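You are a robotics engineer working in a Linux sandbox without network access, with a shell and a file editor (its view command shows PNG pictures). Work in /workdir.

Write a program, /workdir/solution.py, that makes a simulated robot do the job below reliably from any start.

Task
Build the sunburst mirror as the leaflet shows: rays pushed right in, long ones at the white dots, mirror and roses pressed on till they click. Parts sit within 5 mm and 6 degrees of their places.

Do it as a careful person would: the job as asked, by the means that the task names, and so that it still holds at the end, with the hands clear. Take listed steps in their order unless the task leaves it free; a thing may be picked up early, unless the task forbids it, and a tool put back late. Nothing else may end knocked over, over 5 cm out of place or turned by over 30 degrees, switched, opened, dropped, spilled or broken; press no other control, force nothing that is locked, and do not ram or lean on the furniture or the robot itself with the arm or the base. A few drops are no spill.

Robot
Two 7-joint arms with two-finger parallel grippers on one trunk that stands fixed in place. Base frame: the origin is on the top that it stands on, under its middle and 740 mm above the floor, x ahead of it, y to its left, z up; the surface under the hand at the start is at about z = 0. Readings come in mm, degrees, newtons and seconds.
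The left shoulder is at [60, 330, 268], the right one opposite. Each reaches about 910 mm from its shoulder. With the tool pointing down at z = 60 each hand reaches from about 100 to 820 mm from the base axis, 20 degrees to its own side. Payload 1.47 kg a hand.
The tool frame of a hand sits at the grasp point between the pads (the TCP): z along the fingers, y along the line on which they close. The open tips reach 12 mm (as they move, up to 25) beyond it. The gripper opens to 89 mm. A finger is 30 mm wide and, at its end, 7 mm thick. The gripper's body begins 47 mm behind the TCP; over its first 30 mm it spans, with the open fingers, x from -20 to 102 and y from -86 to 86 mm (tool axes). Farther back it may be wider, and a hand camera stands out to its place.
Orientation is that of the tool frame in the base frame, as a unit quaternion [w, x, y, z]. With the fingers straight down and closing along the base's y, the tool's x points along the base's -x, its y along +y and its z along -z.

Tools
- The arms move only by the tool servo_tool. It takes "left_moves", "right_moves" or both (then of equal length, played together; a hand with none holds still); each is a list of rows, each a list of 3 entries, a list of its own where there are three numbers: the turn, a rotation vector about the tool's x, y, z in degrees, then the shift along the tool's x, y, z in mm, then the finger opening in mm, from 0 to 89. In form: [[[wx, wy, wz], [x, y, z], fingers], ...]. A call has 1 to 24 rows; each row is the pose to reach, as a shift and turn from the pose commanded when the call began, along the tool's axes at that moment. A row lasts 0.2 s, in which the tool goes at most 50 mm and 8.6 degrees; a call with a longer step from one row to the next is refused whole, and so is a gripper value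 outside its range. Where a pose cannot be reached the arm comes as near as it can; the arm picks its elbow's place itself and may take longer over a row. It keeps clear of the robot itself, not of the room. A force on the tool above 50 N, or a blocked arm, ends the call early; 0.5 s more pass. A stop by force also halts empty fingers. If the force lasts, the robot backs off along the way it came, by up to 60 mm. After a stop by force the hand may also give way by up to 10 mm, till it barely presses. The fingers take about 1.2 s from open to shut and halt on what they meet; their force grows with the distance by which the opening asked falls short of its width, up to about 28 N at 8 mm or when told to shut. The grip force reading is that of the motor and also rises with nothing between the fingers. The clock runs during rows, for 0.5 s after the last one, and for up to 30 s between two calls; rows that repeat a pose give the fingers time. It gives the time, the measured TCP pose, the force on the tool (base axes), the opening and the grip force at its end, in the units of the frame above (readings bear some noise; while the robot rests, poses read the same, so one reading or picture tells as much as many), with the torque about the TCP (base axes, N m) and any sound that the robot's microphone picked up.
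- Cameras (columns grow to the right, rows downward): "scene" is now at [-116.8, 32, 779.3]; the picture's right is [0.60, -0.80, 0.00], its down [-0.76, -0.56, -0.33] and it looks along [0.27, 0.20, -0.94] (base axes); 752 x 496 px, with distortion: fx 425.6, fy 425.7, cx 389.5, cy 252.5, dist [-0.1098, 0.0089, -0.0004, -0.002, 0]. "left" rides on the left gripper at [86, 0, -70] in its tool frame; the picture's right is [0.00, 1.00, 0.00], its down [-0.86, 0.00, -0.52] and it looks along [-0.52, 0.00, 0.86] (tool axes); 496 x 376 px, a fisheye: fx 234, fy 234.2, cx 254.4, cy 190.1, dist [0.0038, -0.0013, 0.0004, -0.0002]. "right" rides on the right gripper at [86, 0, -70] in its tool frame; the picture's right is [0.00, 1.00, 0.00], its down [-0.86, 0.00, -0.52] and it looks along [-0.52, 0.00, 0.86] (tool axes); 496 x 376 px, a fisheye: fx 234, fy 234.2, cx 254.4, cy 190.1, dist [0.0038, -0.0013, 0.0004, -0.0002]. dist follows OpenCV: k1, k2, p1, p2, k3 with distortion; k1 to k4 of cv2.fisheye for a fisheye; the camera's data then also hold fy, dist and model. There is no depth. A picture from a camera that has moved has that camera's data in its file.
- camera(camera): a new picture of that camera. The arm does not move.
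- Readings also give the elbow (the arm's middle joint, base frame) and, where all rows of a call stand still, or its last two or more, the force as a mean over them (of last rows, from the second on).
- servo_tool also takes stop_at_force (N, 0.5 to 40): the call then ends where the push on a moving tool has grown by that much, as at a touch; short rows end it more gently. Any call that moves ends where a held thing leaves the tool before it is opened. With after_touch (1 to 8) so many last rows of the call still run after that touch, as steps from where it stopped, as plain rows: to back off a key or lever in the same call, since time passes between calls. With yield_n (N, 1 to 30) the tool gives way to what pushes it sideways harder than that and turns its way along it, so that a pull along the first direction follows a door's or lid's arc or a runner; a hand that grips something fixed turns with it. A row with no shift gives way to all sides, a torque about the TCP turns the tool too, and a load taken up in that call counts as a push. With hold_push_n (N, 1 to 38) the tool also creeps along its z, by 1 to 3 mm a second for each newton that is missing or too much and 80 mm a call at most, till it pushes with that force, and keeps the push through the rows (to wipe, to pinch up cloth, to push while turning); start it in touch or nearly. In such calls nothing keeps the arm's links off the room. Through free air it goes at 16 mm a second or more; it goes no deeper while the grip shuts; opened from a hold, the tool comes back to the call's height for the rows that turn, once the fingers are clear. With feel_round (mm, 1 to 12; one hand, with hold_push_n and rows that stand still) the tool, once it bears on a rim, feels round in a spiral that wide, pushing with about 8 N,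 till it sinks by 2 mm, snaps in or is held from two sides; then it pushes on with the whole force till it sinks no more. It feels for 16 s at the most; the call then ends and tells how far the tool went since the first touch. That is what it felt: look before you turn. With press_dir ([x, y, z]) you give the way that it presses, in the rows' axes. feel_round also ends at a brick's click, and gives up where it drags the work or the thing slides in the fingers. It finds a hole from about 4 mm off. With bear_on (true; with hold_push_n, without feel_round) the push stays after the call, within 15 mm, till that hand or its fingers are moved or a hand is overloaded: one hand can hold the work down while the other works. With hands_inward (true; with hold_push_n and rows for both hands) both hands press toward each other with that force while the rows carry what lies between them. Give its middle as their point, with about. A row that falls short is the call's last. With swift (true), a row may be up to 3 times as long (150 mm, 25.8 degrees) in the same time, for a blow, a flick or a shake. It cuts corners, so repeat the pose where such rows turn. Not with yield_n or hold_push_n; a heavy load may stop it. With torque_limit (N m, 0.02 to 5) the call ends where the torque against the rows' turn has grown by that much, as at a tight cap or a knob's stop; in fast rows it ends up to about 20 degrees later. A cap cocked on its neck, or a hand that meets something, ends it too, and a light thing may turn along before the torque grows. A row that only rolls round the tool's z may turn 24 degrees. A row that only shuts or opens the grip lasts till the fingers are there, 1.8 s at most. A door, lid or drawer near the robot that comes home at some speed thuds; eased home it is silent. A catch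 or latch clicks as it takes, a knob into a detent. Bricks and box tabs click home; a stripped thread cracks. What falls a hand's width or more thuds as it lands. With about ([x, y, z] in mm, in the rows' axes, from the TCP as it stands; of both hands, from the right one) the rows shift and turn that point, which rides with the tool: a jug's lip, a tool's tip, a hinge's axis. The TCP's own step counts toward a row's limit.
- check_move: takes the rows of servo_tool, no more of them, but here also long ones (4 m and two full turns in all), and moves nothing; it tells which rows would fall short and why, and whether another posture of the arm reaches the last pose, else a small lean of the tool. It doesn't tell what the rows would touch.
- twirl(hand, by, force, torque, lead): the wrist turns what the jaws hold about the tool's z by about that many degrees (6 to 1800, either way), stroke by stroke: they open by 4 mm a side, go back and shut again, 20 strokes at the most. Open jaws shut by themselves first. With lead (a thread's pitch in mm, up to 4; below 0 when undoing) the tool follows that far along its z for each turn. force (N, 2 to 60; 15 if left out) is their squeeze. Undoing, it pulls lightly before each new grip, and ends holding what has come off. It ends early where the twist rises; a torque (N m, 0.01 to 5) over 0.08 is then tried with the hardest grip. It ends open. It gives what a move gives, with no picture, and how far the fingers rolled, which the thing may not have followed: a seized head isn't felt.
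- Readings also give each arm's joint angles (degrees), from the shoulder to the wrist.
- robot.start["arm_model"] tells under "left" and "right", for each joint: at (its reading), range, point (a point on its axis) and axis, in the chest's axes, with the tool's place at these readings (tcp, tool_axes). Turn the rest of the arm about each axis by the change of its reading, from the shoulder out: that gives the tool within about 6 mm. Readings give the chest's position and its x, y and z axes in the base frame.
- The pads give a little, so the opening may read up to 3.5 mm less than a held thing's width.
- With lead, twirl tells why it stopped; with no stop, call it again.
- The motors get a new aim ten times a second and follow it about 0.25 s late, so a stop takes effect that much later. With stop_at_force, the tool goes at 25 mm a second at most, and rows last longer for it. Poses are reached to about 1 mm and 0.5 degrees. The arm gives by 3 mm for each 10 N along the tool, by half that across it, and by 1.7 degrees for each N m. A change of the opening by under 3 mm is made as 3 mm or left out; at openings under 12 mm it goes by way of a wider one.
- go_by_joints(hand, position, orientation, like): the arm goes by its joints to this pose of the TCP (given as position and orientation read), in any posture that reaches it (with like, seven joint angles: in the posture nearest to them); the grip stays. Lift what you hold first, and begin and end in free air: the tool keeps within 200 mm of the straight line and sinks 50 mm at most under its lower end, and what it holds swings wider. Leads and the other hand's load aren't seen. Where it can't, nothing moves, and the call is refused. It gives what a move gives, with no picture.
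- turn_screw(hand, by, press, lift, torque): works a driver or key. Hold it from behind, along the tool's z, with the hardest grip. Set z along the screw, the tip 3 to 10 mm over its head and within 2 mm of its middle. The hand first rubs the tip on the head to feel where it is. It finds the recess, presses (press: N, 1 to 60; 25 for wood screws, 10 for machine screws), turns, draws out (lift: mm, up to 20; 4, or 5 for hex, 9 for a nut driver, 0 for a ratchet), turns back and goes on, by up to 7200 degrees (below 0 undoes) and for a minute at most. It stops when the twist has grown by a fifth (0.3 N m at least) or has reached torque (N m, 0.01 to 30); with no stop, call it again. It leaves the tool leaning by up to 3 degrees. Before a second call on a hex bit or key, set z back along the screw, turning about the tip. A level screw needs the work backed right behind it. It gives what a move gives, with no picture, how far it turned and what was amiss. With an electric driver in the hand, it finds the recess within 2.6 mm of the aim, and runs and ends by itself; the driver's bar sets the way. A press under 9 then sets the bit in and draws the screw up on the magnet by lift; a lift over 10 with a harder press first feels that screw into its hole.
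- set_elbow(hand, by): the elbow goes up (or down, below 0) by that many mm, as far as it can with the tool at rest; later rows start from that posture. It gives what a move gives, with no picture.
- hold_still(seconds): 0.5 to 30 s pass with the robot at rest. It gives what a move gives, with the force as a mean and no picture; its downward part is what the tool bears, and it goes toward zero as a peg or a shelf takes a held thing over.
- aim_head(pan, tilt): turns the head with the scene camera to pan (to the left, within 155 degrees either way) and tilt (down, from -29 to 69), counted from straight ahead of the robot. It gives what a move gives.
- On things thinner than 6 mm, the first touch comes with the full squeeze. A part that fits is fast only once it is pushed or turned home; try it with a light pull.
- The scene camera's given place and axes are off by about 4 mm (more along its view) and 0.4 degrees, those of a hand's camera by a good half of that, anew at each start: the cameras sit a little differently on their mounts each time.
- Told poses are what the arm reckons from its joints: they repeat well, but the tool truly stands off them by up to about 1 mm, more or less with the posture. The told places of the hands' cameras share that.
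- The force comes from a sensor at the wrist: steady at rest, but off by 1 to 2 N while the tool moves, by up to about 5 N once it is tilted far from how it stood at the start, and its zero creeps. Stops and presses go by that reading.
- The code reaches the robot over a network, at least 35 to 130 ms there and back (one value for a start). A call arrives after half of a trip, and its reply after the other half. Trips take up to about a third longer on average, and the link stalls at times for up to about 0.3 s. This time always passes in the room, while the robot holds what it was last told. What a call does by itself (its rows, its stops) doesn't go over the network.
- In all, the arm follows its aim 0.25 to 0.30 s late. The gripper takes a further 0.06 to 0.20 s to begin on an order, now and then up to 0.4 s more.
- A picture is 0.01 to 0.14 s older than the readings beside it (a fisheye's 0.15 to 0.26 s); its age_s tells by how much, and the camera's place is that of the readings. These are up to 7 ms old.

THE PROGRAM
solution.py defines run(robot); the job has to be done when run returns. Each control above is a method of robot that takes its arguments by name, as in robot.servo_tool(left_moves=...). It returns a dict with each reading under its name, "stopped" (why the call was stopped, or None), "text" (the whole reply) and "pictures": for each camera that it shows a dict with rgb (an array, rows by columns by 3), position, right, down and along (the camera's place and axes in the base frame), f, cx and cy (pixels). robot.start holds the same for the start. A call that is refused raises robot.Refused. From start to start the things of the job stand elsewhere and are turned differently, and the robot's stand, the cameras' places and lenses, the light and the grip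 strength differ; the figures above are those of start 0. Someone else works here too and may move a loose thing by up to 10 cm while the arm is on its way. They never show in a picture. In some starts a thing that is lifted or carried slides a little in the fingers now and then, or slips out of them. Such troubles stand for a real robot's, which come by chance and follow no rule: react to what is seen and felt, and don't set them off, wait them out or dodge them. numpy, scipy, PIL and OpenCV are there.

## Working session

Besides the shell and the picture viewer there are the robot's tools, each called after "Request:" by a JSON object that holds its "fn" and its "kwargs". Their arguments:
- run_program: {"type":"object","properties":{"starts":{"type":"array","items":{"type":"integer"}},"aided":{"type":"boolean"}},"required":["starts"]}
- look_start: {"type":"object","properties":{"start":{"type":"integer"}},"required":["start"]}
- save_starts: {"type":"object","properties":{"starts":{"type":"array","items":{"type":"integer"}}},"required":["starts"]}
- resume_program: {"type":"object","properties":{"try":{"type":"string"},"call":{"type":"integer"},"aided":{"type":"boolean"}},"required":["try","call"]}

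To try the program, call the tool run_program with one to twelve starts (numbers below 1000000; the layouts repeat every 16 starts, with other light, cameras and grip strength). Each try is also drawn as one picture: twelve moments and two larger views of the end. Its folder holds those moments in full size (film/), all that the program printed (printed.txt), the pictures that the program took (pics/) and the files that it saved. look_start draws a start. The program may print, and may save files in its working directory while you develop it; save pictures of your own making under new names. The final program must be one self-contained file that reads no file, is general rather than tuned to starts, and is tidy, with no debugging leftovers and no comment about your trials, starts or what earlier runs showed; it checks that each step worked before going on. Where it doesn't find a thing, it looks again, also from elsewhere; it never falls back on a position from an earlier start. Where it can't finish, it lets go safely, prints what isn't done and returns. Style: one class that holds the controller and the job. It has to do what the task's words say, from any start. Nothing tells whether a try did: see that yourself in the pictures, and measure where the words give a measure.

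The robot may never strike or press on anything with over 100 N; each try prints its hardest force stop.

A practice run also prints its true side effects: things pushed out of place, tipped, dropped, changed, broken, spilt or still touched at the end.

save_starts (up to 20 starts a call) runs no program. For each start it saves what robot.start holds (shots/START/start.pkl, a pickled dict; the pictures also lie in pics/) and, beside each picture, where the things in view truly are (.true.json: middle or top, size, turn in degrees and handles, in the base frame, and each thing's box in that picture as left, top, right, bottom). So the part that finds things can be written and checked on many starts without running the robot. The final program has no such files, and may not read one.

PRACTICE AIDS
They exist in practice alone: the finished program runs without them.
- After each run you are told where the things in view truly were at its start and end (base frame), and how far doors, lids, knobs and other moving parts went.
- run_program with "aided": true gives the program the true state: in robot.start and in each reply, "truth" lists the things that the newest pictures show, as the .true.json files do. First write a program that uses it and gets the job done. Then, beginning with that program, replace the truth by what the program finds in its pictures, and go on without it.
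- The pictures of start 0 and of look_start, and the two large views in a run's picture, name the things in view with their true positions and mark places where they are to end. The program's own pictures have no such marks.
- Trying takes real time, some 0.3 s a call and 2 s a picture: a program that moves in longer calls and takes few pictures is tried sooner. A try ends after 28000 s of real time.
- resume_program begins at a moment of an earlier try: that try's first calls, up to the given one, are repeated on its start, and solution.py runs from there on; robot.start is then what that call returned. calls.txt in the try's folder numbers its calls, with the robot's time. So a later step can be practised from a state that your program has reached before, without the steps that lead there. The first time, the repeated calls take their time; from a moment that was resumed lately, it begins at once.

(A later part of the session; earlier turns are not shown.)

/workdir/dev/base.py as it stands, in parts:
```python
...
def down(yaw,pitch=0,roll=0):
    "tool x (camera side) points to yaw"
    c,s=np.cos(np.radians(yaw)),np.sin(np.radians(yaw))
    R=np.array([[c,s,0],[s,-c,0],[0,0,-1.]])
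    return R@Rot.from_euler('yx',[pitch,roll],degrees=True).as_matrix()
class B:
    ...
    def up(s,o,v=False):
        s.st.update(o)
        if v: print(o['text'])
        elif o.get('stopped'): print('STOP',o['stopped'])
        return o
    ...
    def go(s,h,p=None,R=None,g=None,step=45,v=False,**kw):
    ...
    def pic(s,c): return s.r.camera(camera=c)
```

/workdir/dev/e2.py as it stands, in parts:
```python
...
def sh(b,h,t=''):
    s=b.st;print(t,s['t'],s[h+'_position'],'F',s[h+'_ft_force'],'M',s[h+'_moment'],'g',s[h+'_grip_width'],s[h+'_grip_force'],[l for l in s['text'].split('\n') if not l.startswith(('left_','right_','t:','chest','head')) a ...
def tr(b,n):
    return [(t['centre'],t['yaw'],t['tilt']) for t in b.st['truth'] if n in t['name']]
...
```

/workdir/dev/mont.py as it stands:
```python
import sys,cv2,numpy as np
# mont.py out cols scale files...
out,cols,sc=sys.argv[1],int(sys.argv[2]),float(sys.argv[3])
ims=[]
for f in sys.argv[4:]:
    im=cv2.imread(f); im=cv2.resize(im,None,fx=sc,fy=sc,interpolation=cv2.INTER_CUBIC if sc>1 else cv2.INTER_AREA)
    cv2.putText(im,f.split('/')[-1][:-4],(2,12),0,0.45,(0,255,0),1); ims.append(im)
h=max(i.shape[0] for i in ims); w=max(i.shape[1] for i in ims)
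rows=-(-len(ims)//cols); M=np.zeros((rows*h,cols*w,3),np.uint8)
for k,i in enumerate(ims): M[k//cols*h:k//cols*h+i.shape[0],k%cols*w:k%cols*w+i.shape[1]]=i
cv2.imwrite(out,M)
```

View /workdir/pics/a.png

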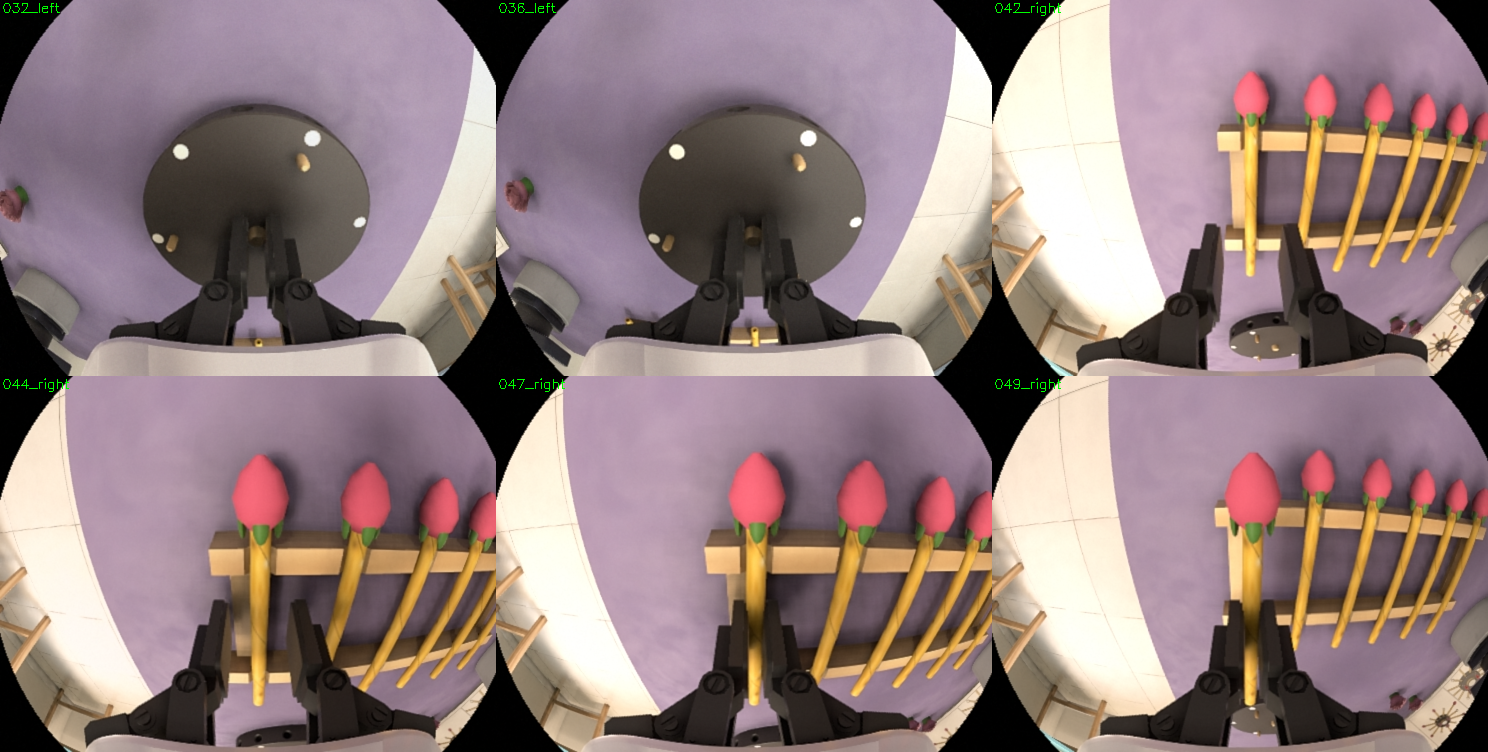

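```bash
cd /workdir; sed -n '1,/^def run/p' dev/e2.py | head -n -1 > dev/h.py; cat > dev/e3.py <<'E'
def run(robot):
    b=B(robot);b.g['right']=0
    c=np.array([295,155,0.]);Z=np.array([0,0,1.]);a=-54;u=down(a)[:,0]
    b.go('right',c+155*u+88*Z,down(a));b.go('right',c+155*u+29*Z,step=15);b.pic('right');sh(b,'right')
    for r in range(148,124,-3):
        b.go('right',c+r*u+29*Z,step=1.5);sh(b,'right',r);print(tr(b,'hub'),tr(b,'long')[0])
    b.pic('right')
    c=np.array(tr(b,'hub')[0][0]);c[2]=0
    b.go('left',c+100*Z,down(a+180),g=30);sh(b,'left')
    b.go('left',c+47*Z,step=10);sh(b,'left');b.go('left',g=0);sh(b,'left');b.pic('scene');b.pic('left')
    for r in range(24):
        b.go('right',b.cmd['right'][0]-u,step=1.5);sh(b,'right',r);print(tr(b,'hub'),tr(b,'long')[0],b.st['left_ft_force'])
        if np.linalg.norm(b.st['right_ft_force'])>30:break
    b.pic('right')
    b.go('right',g=30);b.go('right',b.cmd['right'][0]+60*Z);b.go('left',g=30);b.go('left',c+100*Z);b.pic('left');print(tr(b,'hub'),tr(b,'long')[0])
E
cat dev/base.py dev/kin.py dev/h.py dev/e3.py > solution.py
```

```text
(no output)
```

Request:
{"fn": "resume_program", "kwargs": {"try": "003_start13", "call": 40, "aided": true}}

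```text
start 13: the program ran to its end; ended at 101 s after 47 calls; force stops 0; side effects: none; picture: runs/004_start13/film.png
truly, at the start (base frame, mm): sunburst hub middle [295.0, 155.0, 16.0], turned 66.0 degrees; long rosebud ray middle [341.0, -93.0, 18.0], turned -88.0 degrees; long rosebud ray middle [301.0, -95.0, 18.0], turned -88.0 degrees; long rosebud ray middle [261.0, -96.0, 18.0], turned -88.0 degrees; long rosebud ray middle [221.0, -98.0, 18.0], turned -88.0 degrees; long rosebud ray middle [181.0, -99.0, 18.0], turned -88.0 degrees; long rosebud ray middle [141.0, -100.0, 18.0], turned -88.0 degrees; short pearl ray middle [325.0, 669.0, 18.0], turned 115.0 degrees; short pearl ray middle [289.0, 653.0, 18.0], turned 115.0 degrees; short pearl ray middle [253.0, 636.0, 18.0], turned 115.0 degrees; short pearl ray middle [216.0, 619.0, 18.0], turned 115.0 degrees; short pearl ray middle [180.0, 602.0, 18.0], turned 115.0 degrees; short pearl ray middle [144.0, 586.0, 18.0], turned 115.0 degrees; round gilt mirror middle [79.0, 470.0, 6.0], turned -155.0 degrees; pink paper rose middle [78.0, 166.0, 15.0], turned -12.0 degrees; pink paper rose middle [6.0, 205.0, 15.0], turned 88.0 degrees
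truly, at the end (base frame, mm): sunburst hub middle [286.0, 166.0, 16.0], turned 66.0 degrees; long rosebud ray middle [360.0, 65.0, 11.0], turned -54.0 degrees; long rosebud ray middle [302.0, -95.0, 18.0], turned -88.0 degrees; long rosebud ray middle [262.0, -96.0, 18.0], turned -88.0 degrees; long rosebud ray middle [222.0, -97.0, 18.0], turned -88.0 degrees; long rosebud ray middle [182.0, -99.0, 18.0], turned -88.0 degrees; long rosebud ray middle [142.0, -100.0, 18.0], turned -88.0 degrees; short pearl ray middle [253.0, 636.0, 18.0], turned 115.0 degrees; short pearl ray middle [216.0, 619.0, 18.0], turned 115.0 degrees; round gilt mirror middle [79.0, 470.0, 6.0], turned -155.0 degrees; pink paper rose middle [78.0, 166.0, 15.0], turned -12.0 degrees; pink paper rose middle [6.0, 205.0, 15.0], turned 88.0 degrees; long ray rack middle [242.0, -94.0, 9.0], turned 92.0 degrees; leaflet middle [-155.0, 275.0, 133.0], turned 92.0 degrees
3, 3.4] M [0.17, 0.14, 0.02] g 8.0 25.6 []
[([286.0, 167.0, 16.0], 66.0, 0)] ([364.0, 60.0, 12.0], -54.0, 1) [-0.6, 0.9, 0.2]
10 84.7 [363.4, 60.6, 29.8] F [0.7, -1.7, 3.5] M [0.21, 0.15, 0.02] g 8.0 25.1 []
[([286.0, 167.0, 16.0], 66.0, 0)] ([364.0, 60.0, 12.0], -54.0, 1) [-1.3, 1.0, 1.0]
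11 85.5 [363.0, 61.5, 29.8] F [0.5, -1.6, 3.4] M [0.21, 0.11, 0.01] g 8.0 25.8 []
[([286.0, 167.0, 16.0], 66.0, 0)] ([363.0, 61.0, 12.0], -54.0, 1) [-1.1, 1.1, 0.5]
12 86.4 [362.9, 62.2, 29.6] F [0.6, -1.6, 3.6] M [0.2, 0.12, 0.02] g 8.0 25.7 []
[([286.0, 167.0, 16.0], 66.0, 0)] ([363.0, 62.0, 12.0], -54.0, 1) [-1.2, 1.3, 0.6]
13 87.2 [361.6, 62.8, 29.6] F [0.8, -1.4, 3.4] M [0.19, 0.13, 0.01] g 8.0 26.2 []
[([286.0, 167.0, 16.0], 66.0, 0)] ([362.0, 63.0, 12.0], -54.0, 1) [-1.2, 1.1, 0.1]
14 88.1 [361.3, 63.7, 29.7] F [0.9, -1.6, 3.8] M [0.2, 0.15, 0.01] g 8.0 26.2 []
[([286.0, 167.0, 16.0], 66.0, 0)] ([361.0, 64.0, 12.0], -54.0, 1) [-0.6, 1.0, 0.1]
15 88.9 [360.6, 64.8, 29.8] F [1.0, -1.2, 3.4] M [0.17, 0.14, 0.0] g 8.0 26.1 []
[([286.0, 167.0, 16.0], 66.0, 0)] ([361.0, 65.0, 12.0], -54.0, 1) [-0.6, 0.5, 0.0]
16 89.8 [359.9, 65.9, 29.5] F [1.0, -1.3, 3.5] M [0.16, 0.15, 0.01] g 8.0 26.1 []
[([286.0, 167.0, 16.0], 66.0, 0)] ([360.0, 66.0, 12.0], -54.0, 1) [-1.0, 0.9, 0.1]
17 90.6 [359.1, 66.5, 29.8] F [1.4, -0.7, 2.9] M [0.16, 0.11, -0.04] g 8.0 25.0 []
[([286.0, 167.0, 16.0], 66.0, 0)] ([359.0, 66.0, 12.0], -54.0, 1) [-1.0, 0.8, 0.1]
18 91.5 [359.2, 66.6, 29.8] F [1.4, -2.6, 3.9] M [0.17, 0.14, 0.02] g 8.0 26.0 []
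[([286.0, 167.0, 16.0], 66.0, 0)] ([359.0, 66.0, 12.0], -54.0, 1) [-0.8, 1.0, 0.1]
19 92.3 [359.2, 66.7, 29.8] F [2.0, -3.9, 4.3] M [0.17, 0.17, 0.05] g 8.0 25.8 []
[([286.0, 167.0, 16.0], 66.0, 0)] ([359.0, 66.0, 12.0], -54.0, 1) [-1.0, 1.0, 0.2]
20 93.2 [359.1, 67.0, 29.8] F [2.4, -4.6, 4.5] M [0.14, 0.15, 0.07] g 8.0 25.4 []
[([286.0, 167.0, 16.0], 66.0, 0)] ([359.0, 66.0, 12.0], -54.0, 1) [-1.1, 1.6, 0.1]
21 94.0 [358.9, 67.2, 29.9] F [3.0, -6.0, 4.9] M [0.16, 0.17, 0.08] g 8.0 26.2 []
[([285.0, 167.0, 16.0], 66.0, 0)] ([359.0, 67.0, 12.0], -54.0, 1) [-1.6, 2.8, 0.7]
22 94.9 [358.9, 67.4, 29.9] F [3.1, -6.4, 5.1] M [0.17, 0.17, 0.09] g 8.0 25.9 []
[([285.0, 167.0, 16.0], 66.0, 0)] ([359.0, 67.0, 12.0], -54.0, 1) [-1.8, 3.1, 1.0]
23 95.7 [358.7, 67.7, 29.9] F [3.5, -7.4, 5.5] M [0.15, 0.18, 0.11] g 8.0 25.8 []
[([285.0, 168.0, 16.0], 66.0, 0)] ([359.0, 67.0, 12.0], -54.0, 1) [-2.3, 3.6, 1.2]
[([286.0, 166.0, 16.0], 66.0, 0)] ([360.0, 65.0, 11.0], -54.0, 1)
```

```bash
cd /workdir; R=$(ls -d runs/* | tail -1); head -44 $R/printed.txt | cut -c1-250; python3 dev/mont.py pics/a.png 3 0.8 $(ls $R/pics/*.png | tail -n 6)
```

```text
 60.0 [386.0, 29.8, 28.2] F [0.1, -0.2, 0.7] M [0.03, 0.01, 0.0] g 8.0 25.7 []
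148 61.8 [382.1, 35.0, 28.4] F [0.2, 0.0, 0.4] M [0.0, 0.03, 0.0] g 8.0 25.6 []
[([295.0, 155.0, 16.0], 66.0, 0)] ([382.0, 35.0, 10.0], -54.0, 1)
145 62.8 [380.8, 37.4, 28.4] F [0.6, -0.8, 0.7] M [0.03, 0.01, 0.0] g 8.0 25.9 []
[([295.0, 155.0, 16.0], 66.0, 0)] ([381.0, 37.0, 10.0], -54.0, 1)
142 64.1 [378.8, 39.3, 28.7] F [0.8, -0.8, 1.1] M [0.09, 0.03, -0.02] g 8.0 25.9 []
[([294.0, 157.0, 16.0], 66.0, 0)] ([379.0, 39.0, 11.0], -54.0, 1)
139 65.3 [377.1, 42.0, 28.9] F [1.3, -1.4, 3.1] M [0.15, 0.15, 0.0] g 8.0 26.1 []
[([293.0, 158.0, 16.0], 66.0, 0)] ([377.0, 42.0, 11.0], -54.0, 1)
136 66.4 [375.4, 44.4, 29.1] F [1.3, -1.8, 3.2] M [0.18, 0.15, 0.0] g 8.0 25.6 []
[([292.0, 160.0, 16.0], 66.0, 0)] ([376.0, 44.0, 11.0], -54.0, 1)
133 67.4 [373.0, 47.6, 29.3] F [1.2, -1.0, 3.1] M [0.17, 0.13, -0.02] g 8.0 26.0 []
[([289.0, 163.0, 16.0], 66.0, 0)] ([373.0, 47.0, 11.0], -54.0, 1)
130 68.7 [371.9, 49.5, 29.0] F [1.0, -1.2, 3.5] M [0.17, 0.13, 0.0] g 8.0 26.1 []
[([288.0, 164.0, 16.0], 66.0, 0)] ([372.0, 49.0, 11.0], -54.0, 1)
127 69.9 [369.7, 52.3, 29.1] F [1.1, -1.2, 3.5] M [0.16, 0.16, 0.0] g 8.0 26.1 []
[([286.0, 167.0, 16.0], 66.0, 0)] ([370.0, 52.0, 11.0], -54.0, 1)
 71.7 [286.4, 167.3, 100.7] F [-0.1, -1.0, -0.5] M [0.12, -0.02, 0.01] g 30.0 0.0 []
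 73.6 [285.9, 166.8, 47.2] F [-0.1, -0.6, 0.1] M [0.06, -0.01, 0.0] g 30.0 0.1 []
 75.0 [285.9, 166.8, 47.4] F [0.0, -0.5, 0.1] M [0.07, -0.02, -0.01] g 10.0 25.8 []
0 76.1 [368.9, 52.5, 29.4] F [1.4, -1.2, 2.0] M [0.08, 0.1, -0.01] g 8.0 25.7 []
[([286.0, 166.0, 16.0], 66.0, 0)] ([369.0, 52.0, 12.0], -54.0, 1) [0.0, -0.2, 0.4]
1 77.0 [369.0, 53.0, 29.2] F [1.0, -2.4, 3.7] M [0.16, 0.16, 0.05] g 8.0 25.7 []
[([286.0, 167.0, 16.0], 66.0, 0)] ([369.0, 53.0, 11.0], -54.0, 1) [-0.3, 0.1, 0.5]
2 77.8 [368.9, 53.3, 29.1] F [1.1, -2.7, 3.6] M [0.15, 0.16, 0.06] g 8.0 26.3 []
[([286.0, 167.0, 16.0], 66.0, 0)] ([369.0, 53.0, 11.0], -54.0, 1) [-0.6, 0.5, 0.2]
3 78.7 [368.3, 54.6, 29.5] F [1.8, -2.5, 3.8] M [0.17, 0.12, -0.02] g 8.0 26.2 []
[([286.0, 167.0, 16.0], 66.0, 0)] ([368.0, 54.0, 12.0], -54.0, 1) [-0.8, 0.8, 0.0]
4 79.5 [367.7, 55.4, 29.5] F [1.6, -3.8, 4.0] M [0.23, 0.17, 0.06] g 8.0 26.1 []
[([286.0, 167.0, 16.0], 66.0, 0)] ([368.0, 55.0, 12.0], -54.0, 1) [-0.8, 0.9, 0.0]
5 80.4 [366.4, 56.7, 29.7] F [1.2, -0.3, 3.0] M [0.2, 0.12, -0.06] g 8.0 25.4 []
[([286.0, 167.0, 16.0], 66.0, 0)] ([366.0, 57.0, 12.0], -54.0, 1) [-1.1, 1.3, 0.3]
6 81.2 [366.0, 57.6, 29.7] F [0.8, -1.5, 3.4] M [0.19, 0.15, 0.02] g 8.0 25.2 []
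[([286.0, 167.0, 16.0], 66.0, 0)] ([366.0, 57.0, 12.0], -54.0, 1) [-1.0, 1.2, 0.1]
7 82.1 [364.9, 58.5, 29.5] F [0.8, -1.3, 3.3] M [0.18, 0.13, 0.01] g 8.0 25.3 []
[([286.0, 167.0, 16.0], 66.0, 0)] ([365.0, 58.0, 12.0], -54.0, 1) [-0.9, 1.0, 0.3]
8 83.0 [364.6, 59.0, 30.0] F [0.8, -1.3, 3.5] M [0.18, 0.16, 0.01] g 8.0 25.8 []
[([286.0, 167.0, 16.0], 66.0, 0)] ([365.0, 59.0, 12.0], -54.0, 1) [-0.5, 1.1, 0.1]
9 83.8 [364.3, 59.9, 29.8] F [0.7, -1.3, 3.4] M [0.17, 0.14, 0.02] g 8.0 25.6 []
[([286.0, 167.0, 16.0], 66.0, 0)] ([364.0, 60.0, 12.0], -54.0, 1) [-0.6, 0.9, 0.2]
10 84.7 [363.4, 60.6, 29.8] F [0.7, -1.7, 3.5] M [0.21, 0.15, 0.02] g 8.0 25.1 []
[([286.0, 167.0, 16.0], 66.0, 0)] ([364.0, 60.0, 12.0], -54.0, 1) [-1.3, 1.0, 1.0]
11 85.5 [363.0, 61.5, 29.8] F [0.5, -1.6, 3.4] M [0.21, 0.11, 0.01] g 8.0 25.8 []
[([286.0, 167.0, 16.0], 66.0, 0)] ([363.0, 61.0, 12.0], -54.0, 1) [-1.1, 1.1, 0.5]
```

```bash
cd /workdir; tail -9 runs/004_start13/calls.txt; cat > dev/e4.py <<'E'
def run(robot):
    b=B(robot);b.g['right']=0;b.g['left']=0
    Z=np.array([0,0,1.]);a=-54;u=down(a)[:,0]
    def pr():
        h,l=tr(b,'hub')[0],tr(b,'long')[0];print('   ',h,l,round(np.linalg.norm(np.subtract(h[0],l[0])[:2]),1),b.st['left_ft_force'])
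    o=b.go('left',b.cmd['left'][0]-6*Z,step=1);sh(b,'left')
    for r in range(16):
        b.go('right',b.cmd['right'][0]-1.5*u,step=1.5);sh(b,'right',r);pr()
        if np.linalg.norm(b.st['right_ft_force'])>32:break
    b.pic('right');b.pic('left');b.pic('scene')
    for r in range(10):
        b.go('right',b.cmd['right'][0]+3*u,step=1.5);sh(b,'right',r);pr()
        if np.dot(b.st['right_ft_force'],u)<-6:break
    b.go('right',g=30);b.go('right',b.cmd['right'][0]+60*Z);b.go('left',g=30);b.go('left',b.cmd['left'][0]+60*Z);b.pic('left');pr()
E
cat dev/base.py dev/kin.py dev/h.py dev/e4.py > solution.py
```

```text
79 94.0 s servo_tool
80 94.9 s servo_tool
81 95.7 s servo_tool
82 95.8 s camera
83 97.5 s servo_tool
84 98.6 s servo_tool
85 99.8 s servo_tool
86 100.9 s servo_tool
87 101.0 s camera
```

Request:
{"fn": "resume_program", "kwargs": {"try": "004_start13", "call": 74, "aided": true}}

```text
start 13: the program ran to its end; ended at 127 s after 35 calls; force stops 0; side effects: none; picture: runs/005_start13/film.png
truly, at the start (base frame, mm): sunburst hub middle [295.0, 155.0, 16.0], turned 66.0 degrees; long rosebud ray middle [341.0, -93.0, 18.0], turned -88.0 degrees; long rosebud ray middle [301.0, -95.0, 18.0], turned -88.0 degrees; long rosebud ray middle [261.0, -96.0, 18.0], turned -88.0 degrees; long rosebud ray middle [221.0, -98.0, 18.0], turned -88.0 degrees; long rosebud ray middle [181.0, -99.0, 18.0], turned -88.0 degrees; long rosebud ray middle [141.0, -100.0, 18.0], turned -88.0 degrees; short pearl ray middle [325.0, 669.0, 18.0], turned 115.0 degrees; short pearl ray middle [289.0, 653.0, 18.0], turned 115.0 degrees; short pearl ray middle [253.0, 636.0, 18.0], turned 115.0 degrees; short pearl ray middle [216.0, 619.0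, 18.0], turned 115.0 degrees; short pearl ray middle [180.0, 602.0, 18.0], turned 115.0 degrees; short pearl ray middle [144.0, 586.0, 18.0], turned 115.0 degrees; round gilt mirror middle [79.0, 470.0, 6.0], turned -155.0 degrees; pink paper rose middle [78.0, 166.0, 15.0], turned -12.0 degrees; pink paper rose middle [6.0, 205.0, 15.0], turned 88.0 degrees
truly, at the end (base frame, mm): sunburst hub middle [288.0, 165.0, 16.0], turned 66.0 degrees; long rosebud ray middle [364.0, 61.0, 11.0], turned -54.0 degrees; long rosebud ray middle [302.0, -95.0, 18.0], turned -88.0 degrees; long rosebud ray middle [262.0, -96.0, 18.0], turned -88.0 degrees; long rosebud ray middle [222.0, -97.0, 18.0], turned -88.0 degrees; long rosebud ray middle [182.0, -99.0, 18.0], turned -88.0 degrees; long rosebud ray middle [142.0, -100.0, 18.0], turned -88.0 degrees; short pearl ray middle [253.0, 636.0, 18.0], turned 115.0 degrees; short pearl ray middle [216.0, 619.0, 18.0], turned 115.0 degrees; round gilt mirror middle [79.0, 470.0, 6.0], turned -155.0 degrees; pink paper rose middle [78.0, 166.0, 15.0], turned -12.0 degrees; pink paper rose middle [6.0, 205.0, 15.0], turned 88.0 degrees; long ray rack middle [242.0, -94.0, 9.0], turned 92.0 degrees; leaflet middle [-155.0, 275.0, 133.0], turned 92.0 degrees
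 []
    ([285.0, 168.0, 16.0], 66.0, 0) ([359.0, 67.0, 11.0], -54.0, 1) 125.2 [-8.9, 8.6, 20.2]
13 106.6 [358.3, 68.7, 28.8] F [12.3, -22.4, 7.5] M [-0.16, -0.07, 0.24] g 8.0 26.0 []
    ([285.0, 168.0, 16.0], 66.0, 0) ([359.0, 68.0, 11.0], -54.0, 1) 124.4 [-8.5, 9.7, 20.9]
14 107.6 [358.1, 69.0, 28.8] F [12.8, -23.4, 7.9] M [-0.23, -0.08, 0.26] g 8.0 26.0 []
    ([285.0, 169.0, 16.0], 66.0, 0) ([358.0, 68.0, 11.0], -54.0, 1) 124.6 [-8.9, 10.8, 21.3]
15 108.7 [357.9, 69.5, 28.8] F [13.1, -24.4, 8.3] M [-0.26, -0.12, 0.28] g 8.0 25.9 []
    ([285.0, 169.0, 16.0], 66.0, 0) ([358.0, 69.0, 11.0], -54.0, 1) 123.8 [-9.1, 11.5, 21.7]
0 110.3 [357.8, 69.9, 28.7] F [11.7, -20.8, 7.3] M [-0.32, -0.15, 0.21] g 8.0 25.8 []
    ([285.0, 169.0, 16.0], 66.0, 0) ([358.0, 69.0, 11.0], -54.0, 1) 123.8 [-9.4, 12.1, 21.7]
1 111.5 [357.8, 69.8, 28.7] F [10.1, -16.6, 5.8] M [-0.35, -0.23, 0.14] g 8.0 26.0 []
    ([285.0, 169.0, 16.0], 66.0, 0) ([358.0, 69.0, 11.0], -54.0, 1) 123.8 [-9.0, 12.0, 21.4]
2 112.8 [357.8, 69.7, 28.7] F [8.4, -12.6, 4.6] M [-0.4, -0.28, 0.06] g 8.0 25.9 []
    ([285.0, 169.0, 16.0], 66.0, 0) ([358.0, 69.0, 11.0], -54.0, 1) 123.8 [-9.1, 11.9, 21.4]
3 114.0 [357.7, 69.7, 28.7] F [7.0, -8.4, 3.4] M [-0.43, -0.29, 0.01] g 8.0 26.3 []
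    ([285.0, 169.0, 16.0], 66.0, 0) ([358.0, 69.0, 11.0], -54.0, 1) 123.8 [-9.3, 12.1, 21.5]
4 115.3 [357.6, 69.5, 28.8] F [5.2, -4.6, 2.2] M [-0.41, -0.33, -0.07] g 8.0 26.2 []
    ([285.0, 169.0, 16.0], 66.0, 0) ([358.0, 69.0, 11.0], -54.0, 1) 123.8 [-9.1, 12.1, 21.6]
5 116.5 [357.9, 68.8, 28.9] F [4.4, -2.5, 1.4] M [-0.39, -0.32, -0.11] g 8.0 25.7 []
    ([285.0, 169.0, 16.0], 66.0, 0) ([358.0, 68.0, 11.0], -54.0, 2) 124.6 [-8.6, 10.6, 20.8]
6 117.8 [358.6, 67.6, 29.0] F [2.1, -1.1, 0.9] M [-0.4, -0.32, -0.03] g 8.0 26.0 []
    ([286.0, 168.0, 16.0], 66.0, 0) ([359.0, 67.0, 11.0], -54.0, 2) 124.6 [-7.4, 7.9, 19.1]
7 119.0 [359.7, 65.9, 28.9] F [0.8, 0.6, 0.1] M [-0.35, -0.29, -0.07] g 8.0 25.7 []
    ([287.0, 166.0, 16.0], 66.0, 0) ([360.0, 65.0, 11.0], -54.0, 1) 124.6 [-5.5, 4.6, 16.9]
8 120.3 [360.8, 64.6, 29.3] F [-0.6, 2.6, -0.6] M [-0.32, -0.25, -0.07] g 8.0 26.2 []
    ([288.0, 165.0, 16.0], 66.0, 0) ([361.0, 64.0, 11.0], -54.0, 1) 124.6 [-3.4, 1.8, 15.0]
9 121.6 [362.7, 62.0, 28.9] F [-1.5, 1.9, 1.4] M [-0.27, -0.23, 0.0] g 8.0 25.6 []
    ([288.0, 165.0, 16.0], 66.0, 0) ([363.0, 62.0, 11.0], -54.0, 1) 127.4 [-2.9, 0.9, 14.5]
    ([288.0, 165.0, 16.0], 66.0, 0) ([364.0, 61.0, 11.0], -54.0, 1) 128.8 [0.1, -0.6, -0.1]
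```

```bash
cd /workdir; R=$(ls -d runs/* | tail -1); head -30 $R/printed.txt | cut -c1-250; python3 dev/mont.py pics/a.png 2 1 $(ls $R/pics/*.png | tail -n 4)
```

```text
 91.8 [285.4, 166.9, 47.4] F [-7.1, 5.1, 18.2] M [0.12, 0.19, 0.01] g 10.0 26.2 []
0 92.9 [359.4, 66.6, 29.6] F [1.1, -2.1, 3.8] M [0.16, 0.12, 0.01] g 8.0 26.1 []
    ([286.0, 167.0, 16.0], 66.0, 0) ([360.0, 66.0, 12.0], -54.0, 1) 125.2 [-7.4, 5.2, 18.5]
1 93.9 [359.4, 66.7, 29.7] F [1.8, -3.8, 4.4] M [0.15, 0.13, 0.04] g 8.0 25.5 []
    ([286.0, 167.0, 16.0], 66.0, 0) ([359.0, 66.0, 12.0], -54.0, 1) 124.6 [-7.6, 5.2, 18.3]
2 95.0 [359.4, 66.7, 29.7] F [3.0, -6.5, 5.0] M [0.15, 0.15, 0.09] g 8.0 26.1 []
    ([286.0, 167.0, 16.0], 66.0, 0) ([359.0, 66.0, 12.0], -54.0, 1) 124.6 [-7.5, 4.9, 18.1]
3 96.0 [359.1, 66.6, 29.8] F [4.4, -6.7, 4.8] M [0.13, 0.1, 0.04] g 8.0 26.5 []
    ([286.0, 167.0, 16.0], 66.0, 0) ([359.0, 66.0, 12.0], -54.0, 1) 124.6 [-7.5, 5.1, 18.3]
4 97.1 [359.3, 66.7, 29.8] F [4.1, -9.1, 5.8] M [0.15, 0.14, 0.11] g 8.0 25.9 []
    ([286.0, 167.0, 16.0], 66.0, 0) ([359.0, 66.0, 12.0], -54.0, 1) 124.6 [-7.6, 4.9, 18.2]
5 98.1 [359.2, 66.7, 29.8] F [6.0, -10.8, 6.1] M [0.13, 0.09, 0.11] g 8.0 25.6 []
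    ([286.0, 167.0, 16.0], 66.0, 0) ([359.0, 66.0, 12.0], -54.0, 1) 124.6 [-7.4, 4.9, 18.1]
6 99.2 [359.2, 66.8, 29.6] F [7.4, -13.6, 6.5] M [0.11, 0.11, 0.17] g 8.0 25.8 []
    ([286.0, 167.0, 16.0], 66.0, 0) ([359.0, 66.0, 12.0], -54.0, 1) 124.6 [-7.4, 4.9, 18.3]
7 100.2 [359.1, 66.8, 29.5] F [7.9, -14.3, 6.7] M [0.07, 0.08, 0.16] g 8.0 26.4 []
    ([286.0, 167.0, 16.0], 66.0, 0) ([359.0, 66.0, 12.0], -54.0, 1) 124.6 [-7.5, 4.9, 18.4]
8 101.3 [359.3, 67.0, 28.8] F [7.6, -16.3, 7.1] M [0.02, 0.09, 0.22] g 8.0 25.8 []
    ([286.0, 167.0, 16.0], 66.0, 0) ([359.0, 66.0, 11.0], -54.0, 1) 124.6 [-7.6, 5.1, 18.4]
9 102.3 [358.9, 67.1, 28.8] F [9.8, -17.2, 6.0] M [0.0, 0.03, 0.18] g 8.0 25.9 []
    ([286.0, 167.0, 16.0], 66.0, 0) ([359.0, 67.0, 11.0], -54.0, 1) 123.8 [-7.5, 6.0, 18.6]
10 103.4 [358.9, 67.2, 28.8] F [10.5, -18.7, 6.3] M [-0.03, 0.01, 0.2] g 8.0 25.7 []
    ([286.0, 167.0, 16.0], 66.0, 0) ([359.0, 67.0, 11.0], -54.0, 1) 123.8 [-8.5, 7.1, 19.6]
11 104.5 [358.8, 67.4, 28.8] F [11.1, -19.8, 6.9] M [-0.07, -0.01, 0.21] g 8.0 26.0 []
    ([286.0, 167.0, 16.0], 66.0, 0) ([359.0, 67.0, 11.0], -54.0, 1) 123.8 [-8.5, 7.6, 19.8]
12 105.5 [358.5, 68.2, 28.9] F [11.8, -20.9, 7.1] M [-0.12, -0.02, 0.22] g 8.0 25.3 []
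    ([285.0, 168.0, 16.0], 66.0, 0) ([359.0, 67.0, 11.0], -54.0, 1) 125.2 [-8.9, 8.6, 20.2]
13 106.6 [358.3, 68.7, 28.8] F [12.3, -22.4, 7.5] M [-0.16, -0.07, 0.24] g 8.0 26.0 []
    ([285.0, 168.0, 16.0], 66.0, 0) ([359.0, 68.0, 11.0], -54.0, 1) 124.4 [-8.5, 9.7, 20.9]
14 107.6 [358.1, 69.0, 28.8] F [12.8, -23.4, 7.9] M [-0.23, -0.08, 0.26] g 8.0 26.0 []
```

View /workdir/pics/a.png

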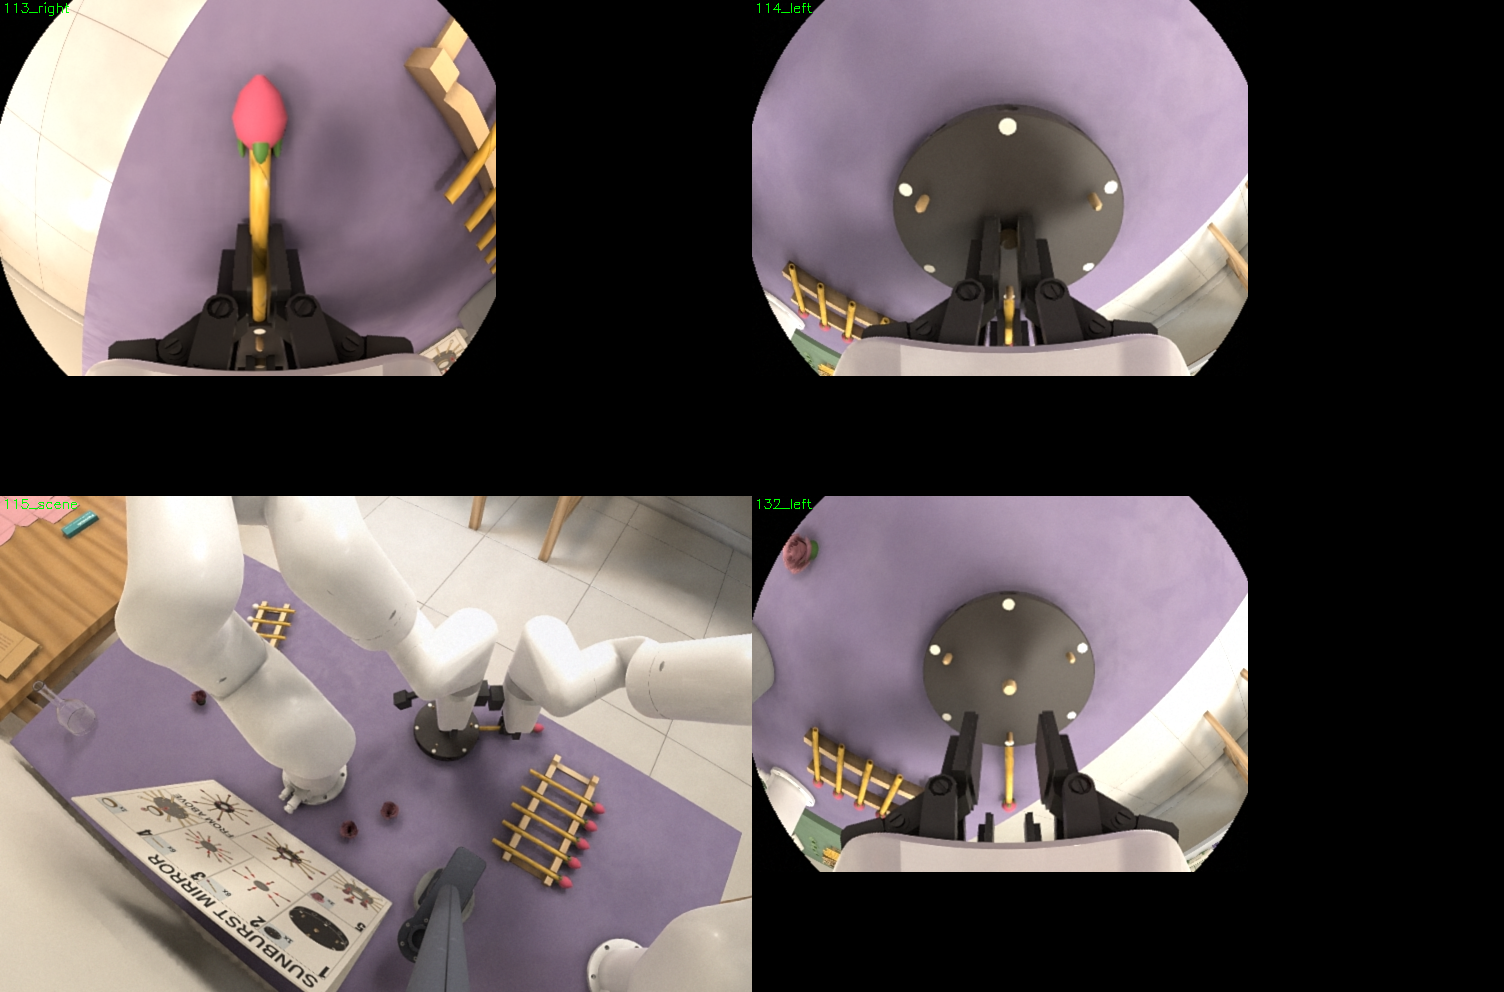

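```bash
cd /workdir; cat > dev/e5.py <<'E'
def run(robot):
    b=B(robot);b.g['right']=0
    c=np.array([295,155,0.]);Z=np.array([0,0,1.]);a=-54;u=down(a)[:,0];v=np.cross(Z,u)
    def pr():
        h,l=tr(b,'hub')[0],tr(b,'long')[0];return h,l,round(np.linalg.norm(np.subtract(h[0],l[0])[:2]),1)
    b.go('right',c+155*u+88*Z,down(a));b.go('right',c+155*u+30*Z,step=15)
    b.go('left',c+100*Z,down(a+180),g=30);b.go('left',c+47*Z,step=10);b.go('left',g=0)
    b.up(robot.hold_still(seconds=1));F0=np.array(b.st['right_ft_force']);M0=np.array(b.st['right_moment'])
    A=np.array([u,v,Z]);off=np.array([0,0,30.3]);pit=0
    for r in list(np.arange(148,121,-1.5))+list(np.arange(124,146,1.5))+list(np.arange(144,119,-4)):
        off[0]=r
        b.go('right',c+off@A,down(a,pit),step=1.5);t=b.st['text'];b.up(robot.hold_still(seconds=.5))
        F=A@(b.st['right_ft_force']-F0);M=A@(b.st['right_moment']-M0)
        print(off.round(1),(A@(b.st['right_position']-c)).round(1),F.round(1),M.round(2),pr(),[l for l in t.split('\n') if 'sound' in l or 'click' in l])
        off[1:]+=np.clip(.25*F[1:],-.5,.5)
    b.go('right',g=30);b.go('right',b.cmd['right'][0]+80*Z+100*u);print(pr())
    for d in (10,20,30):
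        b.go('left',c+47*Z-d*u,step=3);print(pr())
    for d in (30,60):
        b.go('left',R=down(a+180+d));print(pr())
    b.go('left',c+87*Z-30*u,step=5);print(pr());b.up(robot.hold_still(seconds=1));sh(b,'left')
    b.go('left',c+187*Z-30*u,step=10)
    for p in (20,40,-20,-40,-60): b.go('left',R=down(a+240,p));print(p,pr())
E
cat dev/base.py dev/kin.py dev/h.py dev/e5.py > solution.py
```

```text
(no output)
```

Request:
{"fn": "resume_program", "kwargs": {"try": "003_start13", "call": 40, "aided": true}}

```text
start 13: the program ran to its end; ended at 179 s after 101 calls; force stops 0; side effects: sb hub is still touched; sunburst leaflet is still touched; picture: runs/006_start13/film.png
truly, at the start (base frame, mm): sunburst hub middle [295.0, 155.0, 16.0], turned 66.0 degrees; long rosebud ray middle [341.0, -93.0, 18.0], turned -88.0 degrees; long rosebud ray middle [301.0, -95.0, 18.0], turned -88.0 degrees; long rosebud ray middle [261.0, -96.0, 18.0], turned -88.0 degrees; long rosebud ray middle [221.0, -98.0, 18.0], turned -88.0 degrees; long rosebud ray middle [181.0, -99.0, 18.0], turned -88.0 degrees; long rosebud ray middle [141.0, -100.0, 18.0], turned -88.0 degrees; short pearl ray middle [325.0, 669.0, 18.0], turned 115.0 degrees; short pearl ray middle [289.0, 653.0, 18.0], turned 115.0 degrees; short pearl ray middle [253.0, 636.0, 18.0], turned 115.0 degrees; short pearl ray middle [216.0, 619.0, 18.0], turned 115.0 degrees; short pearl ray middle [180.0, 602.0, 18.0], turned 115.0 degrees; short pearl ray middle [144.0, 586.0, 18.0], turned 115.0 degrees; round gilt mirror middle [79.0, 470.0, 6.0], turned -155.0 degrees; pink paper rose middle [78.0, 166.0, 15.0], turned -12.0 degrees; pink paper rose middle [6.0, 205.0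, 15.0], turned 88.0 degrees
truly, at the end (base frame, mm): sunburst hub middle [289.0, 182.0, 155.0], turned 110.0 degrees; long rosebud ray middle [367.0, 53.0, 7.0], turned -54.0 degrees; long rosebud ray middle [302.0, -95.0, 18.0], turned -88.0 degrees; long rosebud ray middle [262.0, -96.0, 18.0], turned -88.0 degrees; long rosebud ray middle [222.0, -97.0, 18.0], turned -88.0 degrees; long rosebud ray middle [182.0, -99.0, 18.0], turned -88.0 degrees; long rosebud ray middle [142.0, -100.0, 18.0], turned -88.0 degrees; short pearl ray middle [325.0, 669.0, 18.0], turned 115.0 degrees; short pearl ray middle [289.0, 653.0, 18.0], turned 115.0 degrees; short pearl ray middle [253.0, 636.0, 18.0], turned 115.0 degrees; short pearl ray middle [216.0, 619.0, 18.0], turned 115.0 degrees; short pearl ray middle [180.0, 602.0, 18.0], turned 115.0 degrees; short pearl ray middle [144.0, 586.0, 18.0], turned 115.0 degrees; round gilt mirror middle [79.0, 470.0, 6.0], turned -155.0 degrees; pink paper rose middle [78.0, 166.0, 15.0], turned -12.0 degrees; pink paper rose middle [6.0, 205.0, 15.0], turned 88.0 degrees
 -54.0, 1), np.float64(145.4)) []
[1.44e+02 1.00e-01 3.12e+01] [143.7  -0.6  30.9] [ 0.1 -0.1  0. ] [0.01 0.   0.01] (([295.0, 155.0, 16.0], 66.0, 0), ([379.0, 38.0, 13.0], -54.0, 1), np.float64(144.0)) []
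[1.40e+02 1.00e-01 3.12e+01] [139.9  -0.4  30.7] [0.1 0.  0. ] [0.   0.02 0.01] (([295.0, 155.0, 16.0], 66.0, 0), ([377.0, 42.0, 13.0], -54.0, 1), np.float64(139.6)) []
[1.36e+02 1.00e-01 3.12e+01] [135.6  -0.3  30.5] [ 0.2 -0.1 -0.1] [0.02 0.04 0.  ] (([295.0, 155.0, 16.0], 66.0, 0), ([375.0, 45.0, 13.0], -54.0, 1), np.float64(136.0)) []
[1.32e+02 1.00e-01 3.11e+01] [131.6  -0.3  30.5] [-0.1 -0.   0.1] [0.   0.02 0.01] (([295.0, 155.0, 16.0], 66.0, 0), ([372.0, 48.0, 13.0], -54.0, 1), np.float64(131.8)) []
[1.28e+02 1.00e-01 3.12e+01] [128.2  -0.5  30.5] [-0.   0.3  0.2] [-0.04  0.01  0.01] (([295.0, 155.0, 16.0], 66.0, 0), ([370.0, 51.0, 13.0], -54.0, 1), np.float64(128.2)) []
[124.    0.2  31.2] [124.6  -0.4  30.5] [1.2 0.3 0.2] [-0.   -0.02 -0.02] (([295.0, 155.0, 16.0], 66.0, 0), ([368.0, 54.0, 13.0], -54.0, 1), np.float64(124.6)) []
[120.    0.2  31.3] [122.6  -0.2  31. ] [ 4.8 -0.4 -0.3] [ 0.01 -0.13  0.02] (([294.0, 156.0, 16.0], 66.0, 0), ([367.0, 55.0, 13.0], -54.0, 1), np.float64(124.6)) []
(([295.0, 155.0, 16.0], 66.0, 0), ([368.0, 54.0, 11.0], -54.0, 1), np.float64(124.6))
(([289.0, 163.0, 16.0], 66.0, 0), ([368.0, 54.0, 11.0], -54.0, 1), np.float64(134.6))
(([283.0, 172.0, 16.0], 66.0, 0), ([368.0, 54.0, 11.0], -54.0, 3), np.float64(145.4))
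(([278.0, 180.0, 16.0], 66.0, 0), ([367.0, 53.0, 7.0], -54.0, 9), np.float64(155.1))
(([277.0, 179.0, 16.0], 93.0, 0), ([367.0, 53.0, 7.0], -54.0, 9), np.float64(154.8))
(([277.0, 179.0, 16.0], 110.0, 0), ([367.0, 53.0, 7.0], -54.0, 9), np.float64(154.8))
(([277.0, 179.0, 56.0], 110.0, 0), ([367.0, 53.0, 7.0], -54.0, 9), np.float64(154.8))
 168.6 [277.1, 179.2, 87.1] F [-0.3, -0.4, -1.6] M [0.06, -0.05, -0.01] g 10.0 25.8 []
20 (([266.0, 179.0, 158.0], 109.0, 20), ([367.0, 53.0, 7.0], -54.0, 9), np.float64(161.5))
40 (([258.0, 180.0, 163.0], 106.0, 40), ([367.0, 53.0, 7.0], -54.0, 9), np.float64(167.4))
-20 (([288.0, 179.0, 157.0], 109.0, 20), ([367.0, 53.0, 7.0], -54.0, 9), np.float64(148.7))
STOP stopped in row 2 (left hand): the arm was blocked (upper arm on something outside); the commanded pose is now the measured one
-40 (([288.0, 180.0, 156.0], 110.0, 22), ([367.0, 53.0, 7.0], -54.0, 9), np.float64(149.6))
-60 (([289.0, 182.0, 156.0], 110.0, 23), ([367.0, 53.0, 7.0], -54.0, 9), np.float64(150.7))
```

```bash
cd /workdir; R=$(ls -d runs/* | tail -1); head -38 $R/printed.txt | sed 's/np.float64//; s/(\(.*\), 0), (/(/' | cut -c1-250
```

```text
[148.    0.   30.3] [ 1.484e+02 -1.000e-01  2.930e+01] [0.3 0.  0. ] [-0.01  0.04  0.  ] ([382.0, 35.0, 12.0], -54.0, 1), (148.2)) []
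[146.5   0.   30.3] [ 1.466e+02 -1.000e-01  2.940e+01] [ 0.4 -0.   0.1] [0.01 0.06 0.01] ([381.0, 36.0, 12.0], -54.0, 1), (146.8)) []
[145.    0.   30.3] [144.8  -0.   30. ] [0.4 0.1 0.1] [-0.02  0.06  0.01] ([380.0, 38.0, 12.0], -54.0, 1), (144.6)) []
[143.5   0.   30.4] [143.6  -0.2  30.2] [ 0.2 -0.   0. ] [0.   0.04 0.01] ([380.0, 39.0, 12.0], -54.0, 1), (143.8)) []
[142.    0.   30.4] [ 1.418e+02 -1.000e-01  3.010e+01] [ 0.1  0.2 -0.1] [-0.01  0.02  0.  ] ([378.0, 40.0, 12.0], -54.0, 1), (141.8)) []
[1.405e+02 1.000e-01 3.030e+01] [141.    0.   29.9] [ 0.3 -0.1  0. ] [0.01 0.05 0.01] ([378.0, 41.0, 12.0], -54.0, 1), (141.0)) []
[139.    0.   30.3] [139.2   0.4  30. ] [ 0.3 -0.1  0.7] [0.02 0.06 0.  ] ([377.0, 42.0, 12.0], -54.0, 1), (139.6)) []
[137.5   0.   30.5] [136.9   0.3  30.2] [-0.1 -0.2  0.9] [0.02 0.1  0.01] ([376.0, 44.0, 13.0], -54.0, 1), (137.4)) []
[136.   -0.   30.7] [1.36e+02 1.00e-01 3.04e+01] [ 0.5 -0.2  0.5] [0.02 0.08 0.01] ([375.0, 45.0, 13.0], -54.0, 1), (136.0)) []
[ 1.345e+02 -1.000e-01  3.080e+01] [134.3  -0.6  30.7] [-0.   0.1  0.2] [0.03 0.02 0.  ] ([374.0, 46.0, 13.0], -54.0, 1), (134.6)) []
[ 1.33e+02 -1.00e-01  3.09e+01] [133.2  -0.2  30.5] [-0.   0.3  0.2] [-0.01  0.02  0.  ] ([373.0, 47.0, 13.0], -54.0, 1), (133.2)) []
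[131.5   0.   31. ] [131.4  -0.3  30.5] [0.1 0.2 0.3] [-0.01  0.05  0.  ] ([372.0, 48.0, 13.0], -54.0, 1), (131.8)) []
[1.3e+02 1.0e-01 3.1e+01] [129.6  -0.5  30.8] [0.1 0.1 0.2] [0.   0.04 0.  ] ([371.0, 50.0, 13.0], -54.0, 1), (129.6)) []
[1.285e+02 1.000e-01 3.110e+01] [128.5  -0.4  30.5] [-0.1  0.1  0.4] [0.   0.02 0.  ] ([370.0, 51.0, 13.0], -54.0, 1), (128.2)) []
[1.27e+02 1.00e-01 3.12e+01] [126.8  -0.4  30.4] [0.1 0.1 0.2] [0.01 0.04 0.  ] ([369.0, 52.0, 13.0], -54.0, 1), (126.8)) []
[1.255e+02 1.000e-01 3.120e+01] [125.9  -0.5  30.5] [ 0.2 -0.2  0.4] [0.05 0.05 0.  ] ([369.0, 53.0, 13.0], -54.0, 1), (126.0)) []
[1.24e+02 1.00e-01 3.13e+01] [124.   -0.3  31.2] [ 1.6 -0.2 -0.4] [0.05 0.   0.  ] ([368.0, 54.0, 13.0], -54.0, 1), (124.6)) []
[122.5   0.   31.2] [123.7  -0.2  31.1] [ 3.6 -0.6  0.4] [ 0.04 -0.    0.03] ([368.0, 55.0, 13.0], -54.0, 1), (124.6)) []
[ 1.24e+02 -1.00e-01  3.13e+01] [124.   -0.3  31. ] [ 1.8 -0.4  0.2] [0.05 0.01 0.01] ([368.0, 54.0, 13.0], -54.0, 1), (124.6)) []
[125.5  -0.2  31.4] [125.   -0.2  31.2] [ 0.  -0.3  0.1] [0.04 0.01 0.01] ([368.0, 54.0, 13.0], -54.0, 1), (124.6)) []
[127.   -0.3  31.4] [126.7  -0.6  30.8] [0.3 0.8 0. ] [-0.01  0.02 -0.04] ([369.0, 52.0, 13.0], -54.0, 1), (126.8)) []
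[ 1.285e+02 -1.000e-01  3.140e+01] [128.2  -0.5  31. ] [ 0.1  0.3 -0.1] [ 0.01  0.01 -0.01] ([370.0, 51.0, 13.0], -54.0, 1), (128.2)) []
[130.   -0.   31.4] [129.8  -0.3  30.7] [ 0.2  0.1 -0.1] [ 0.01  0.02 -0.01] ([371.0, 49.0, 13.0], -54.0, 1), (130.4)) []
[131.5  -0.   31.4] [130.9  -0.5  30.9] [ 0.2  0.2 -0.1] [ 0.    0.02 -0.01] ([372.0, 49.0, 13.0], -54.0, 1), (131.0)) []
[1.33e+02 1.00e-01 3.13e+01] [132.6  -0.5  30.6] [ 0.1  0.1 -0.2] [0.01 0.02 0.  ] ([373.0, 47.0, 13.0], -54.0, 1), (133.2)) []
[1.345e+02 1.000e-01 3.130e+01] [134.7  -0.5  30.8] [ 0.   0.  -0.2] [ 0.02 -0.02 -0.01] ([374.0, 46.0, 13.0], -54.0, 1), (134.6)) []
[1.36e+02 1.00e-01 3.12e+01] [135.8  -0.4  30.6] [ 0.   0.2 -0.1] [0. 0. 0.] ([375.0, 45.0, 13.0], -54.0, 1), (136.0)) []
[1.375e+02 1.000e-01 3.120e+01] [137.5  -0.4  30.6] [-0.2  0.1  0.2] [-0.01 -0.02  0.  ] ([376.0, 43.0, 13.0], -54.0, 1), (138.2)) []
[139.    0.2  31.3] [138.5  -0.5  30.5] [-0.1  0.2  0. ] [-0.02 -0.01  0.  ] ([376.0, 42.0, 13.0], -54.0, 1), (139.0)) []
[140.5   0.2  31.3] [140.5  -0.6  31.3] [ 0.   0.  -0.4] [ 0.02 -0.04  0.  ] ([377.0, 41.0, 13.0], -54.0, 1), (140.4)) []
[142.    0.2  31.2] [141.4  -0.4  31.1] [ 0.2 -0.1  0. ] [0.02 0.01 0.  ] ([378.0, 40.0, 13.0], -54.0, 1), (141.8)) []
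[143.5   0.2  31.2] [143.3  -0.6  30.9] [-0.1 -0.2  0. ] [ 0.02 -0.02  0.01] ([379.0, 39.0, 13.0], -54.0, 1), (143.2)) []
[1.45e+02 1.00e-01 3.12e+01] [144.9  -0.5  31. ] [ 0.1 -0.1  0. ] [0.02 0.01 0.  ] ([380.0, 37.0, 13.0], -54.0, 1), (145.4)) []
[1.44e+02 1.00e-01 3.12e+01] [143.7  -0.6  30.9] [ 0.1 -0.1  0. ] [0.01 0.   0.01] ([379.0, 38.0, 13.0], -54.0, 1), (144.0)) []
[1.40e+02 1.00e-01 3.12e+01] [139.9  -0.4  30.7] [0.1 0.  0. ] [0.   0.02 0.01] ([377.0, 42.0, 13.0], -54.0, 1), (139.6)) []
[1.36e+02 1.00e-01 3.12e+01] [135.6  -0.3  30.5] [ 0.2 -0.1 -0.1] [0.02 0.04 0.  ] ([375.0, 45.0, 13.0], -54.0, 1), (136.0)) []
[1.32e+02 1.00e-01 3.11e+01] [131.6  -0.3  30.5] [-0.1 -0.   0.1] [0.   0.02 0.01] ([372.0, 48.0, 13.0], -54.0, 1), (131.8)) []
[1.28e+02 1.00e-01 3.12e+01] [128.2  -0.5  30.5] [-0.   0.3  0.2] [-0.04  0.01  0.01] ([370.0, 51.0, 13.0], -54.0, 1), (128.2)) []
```

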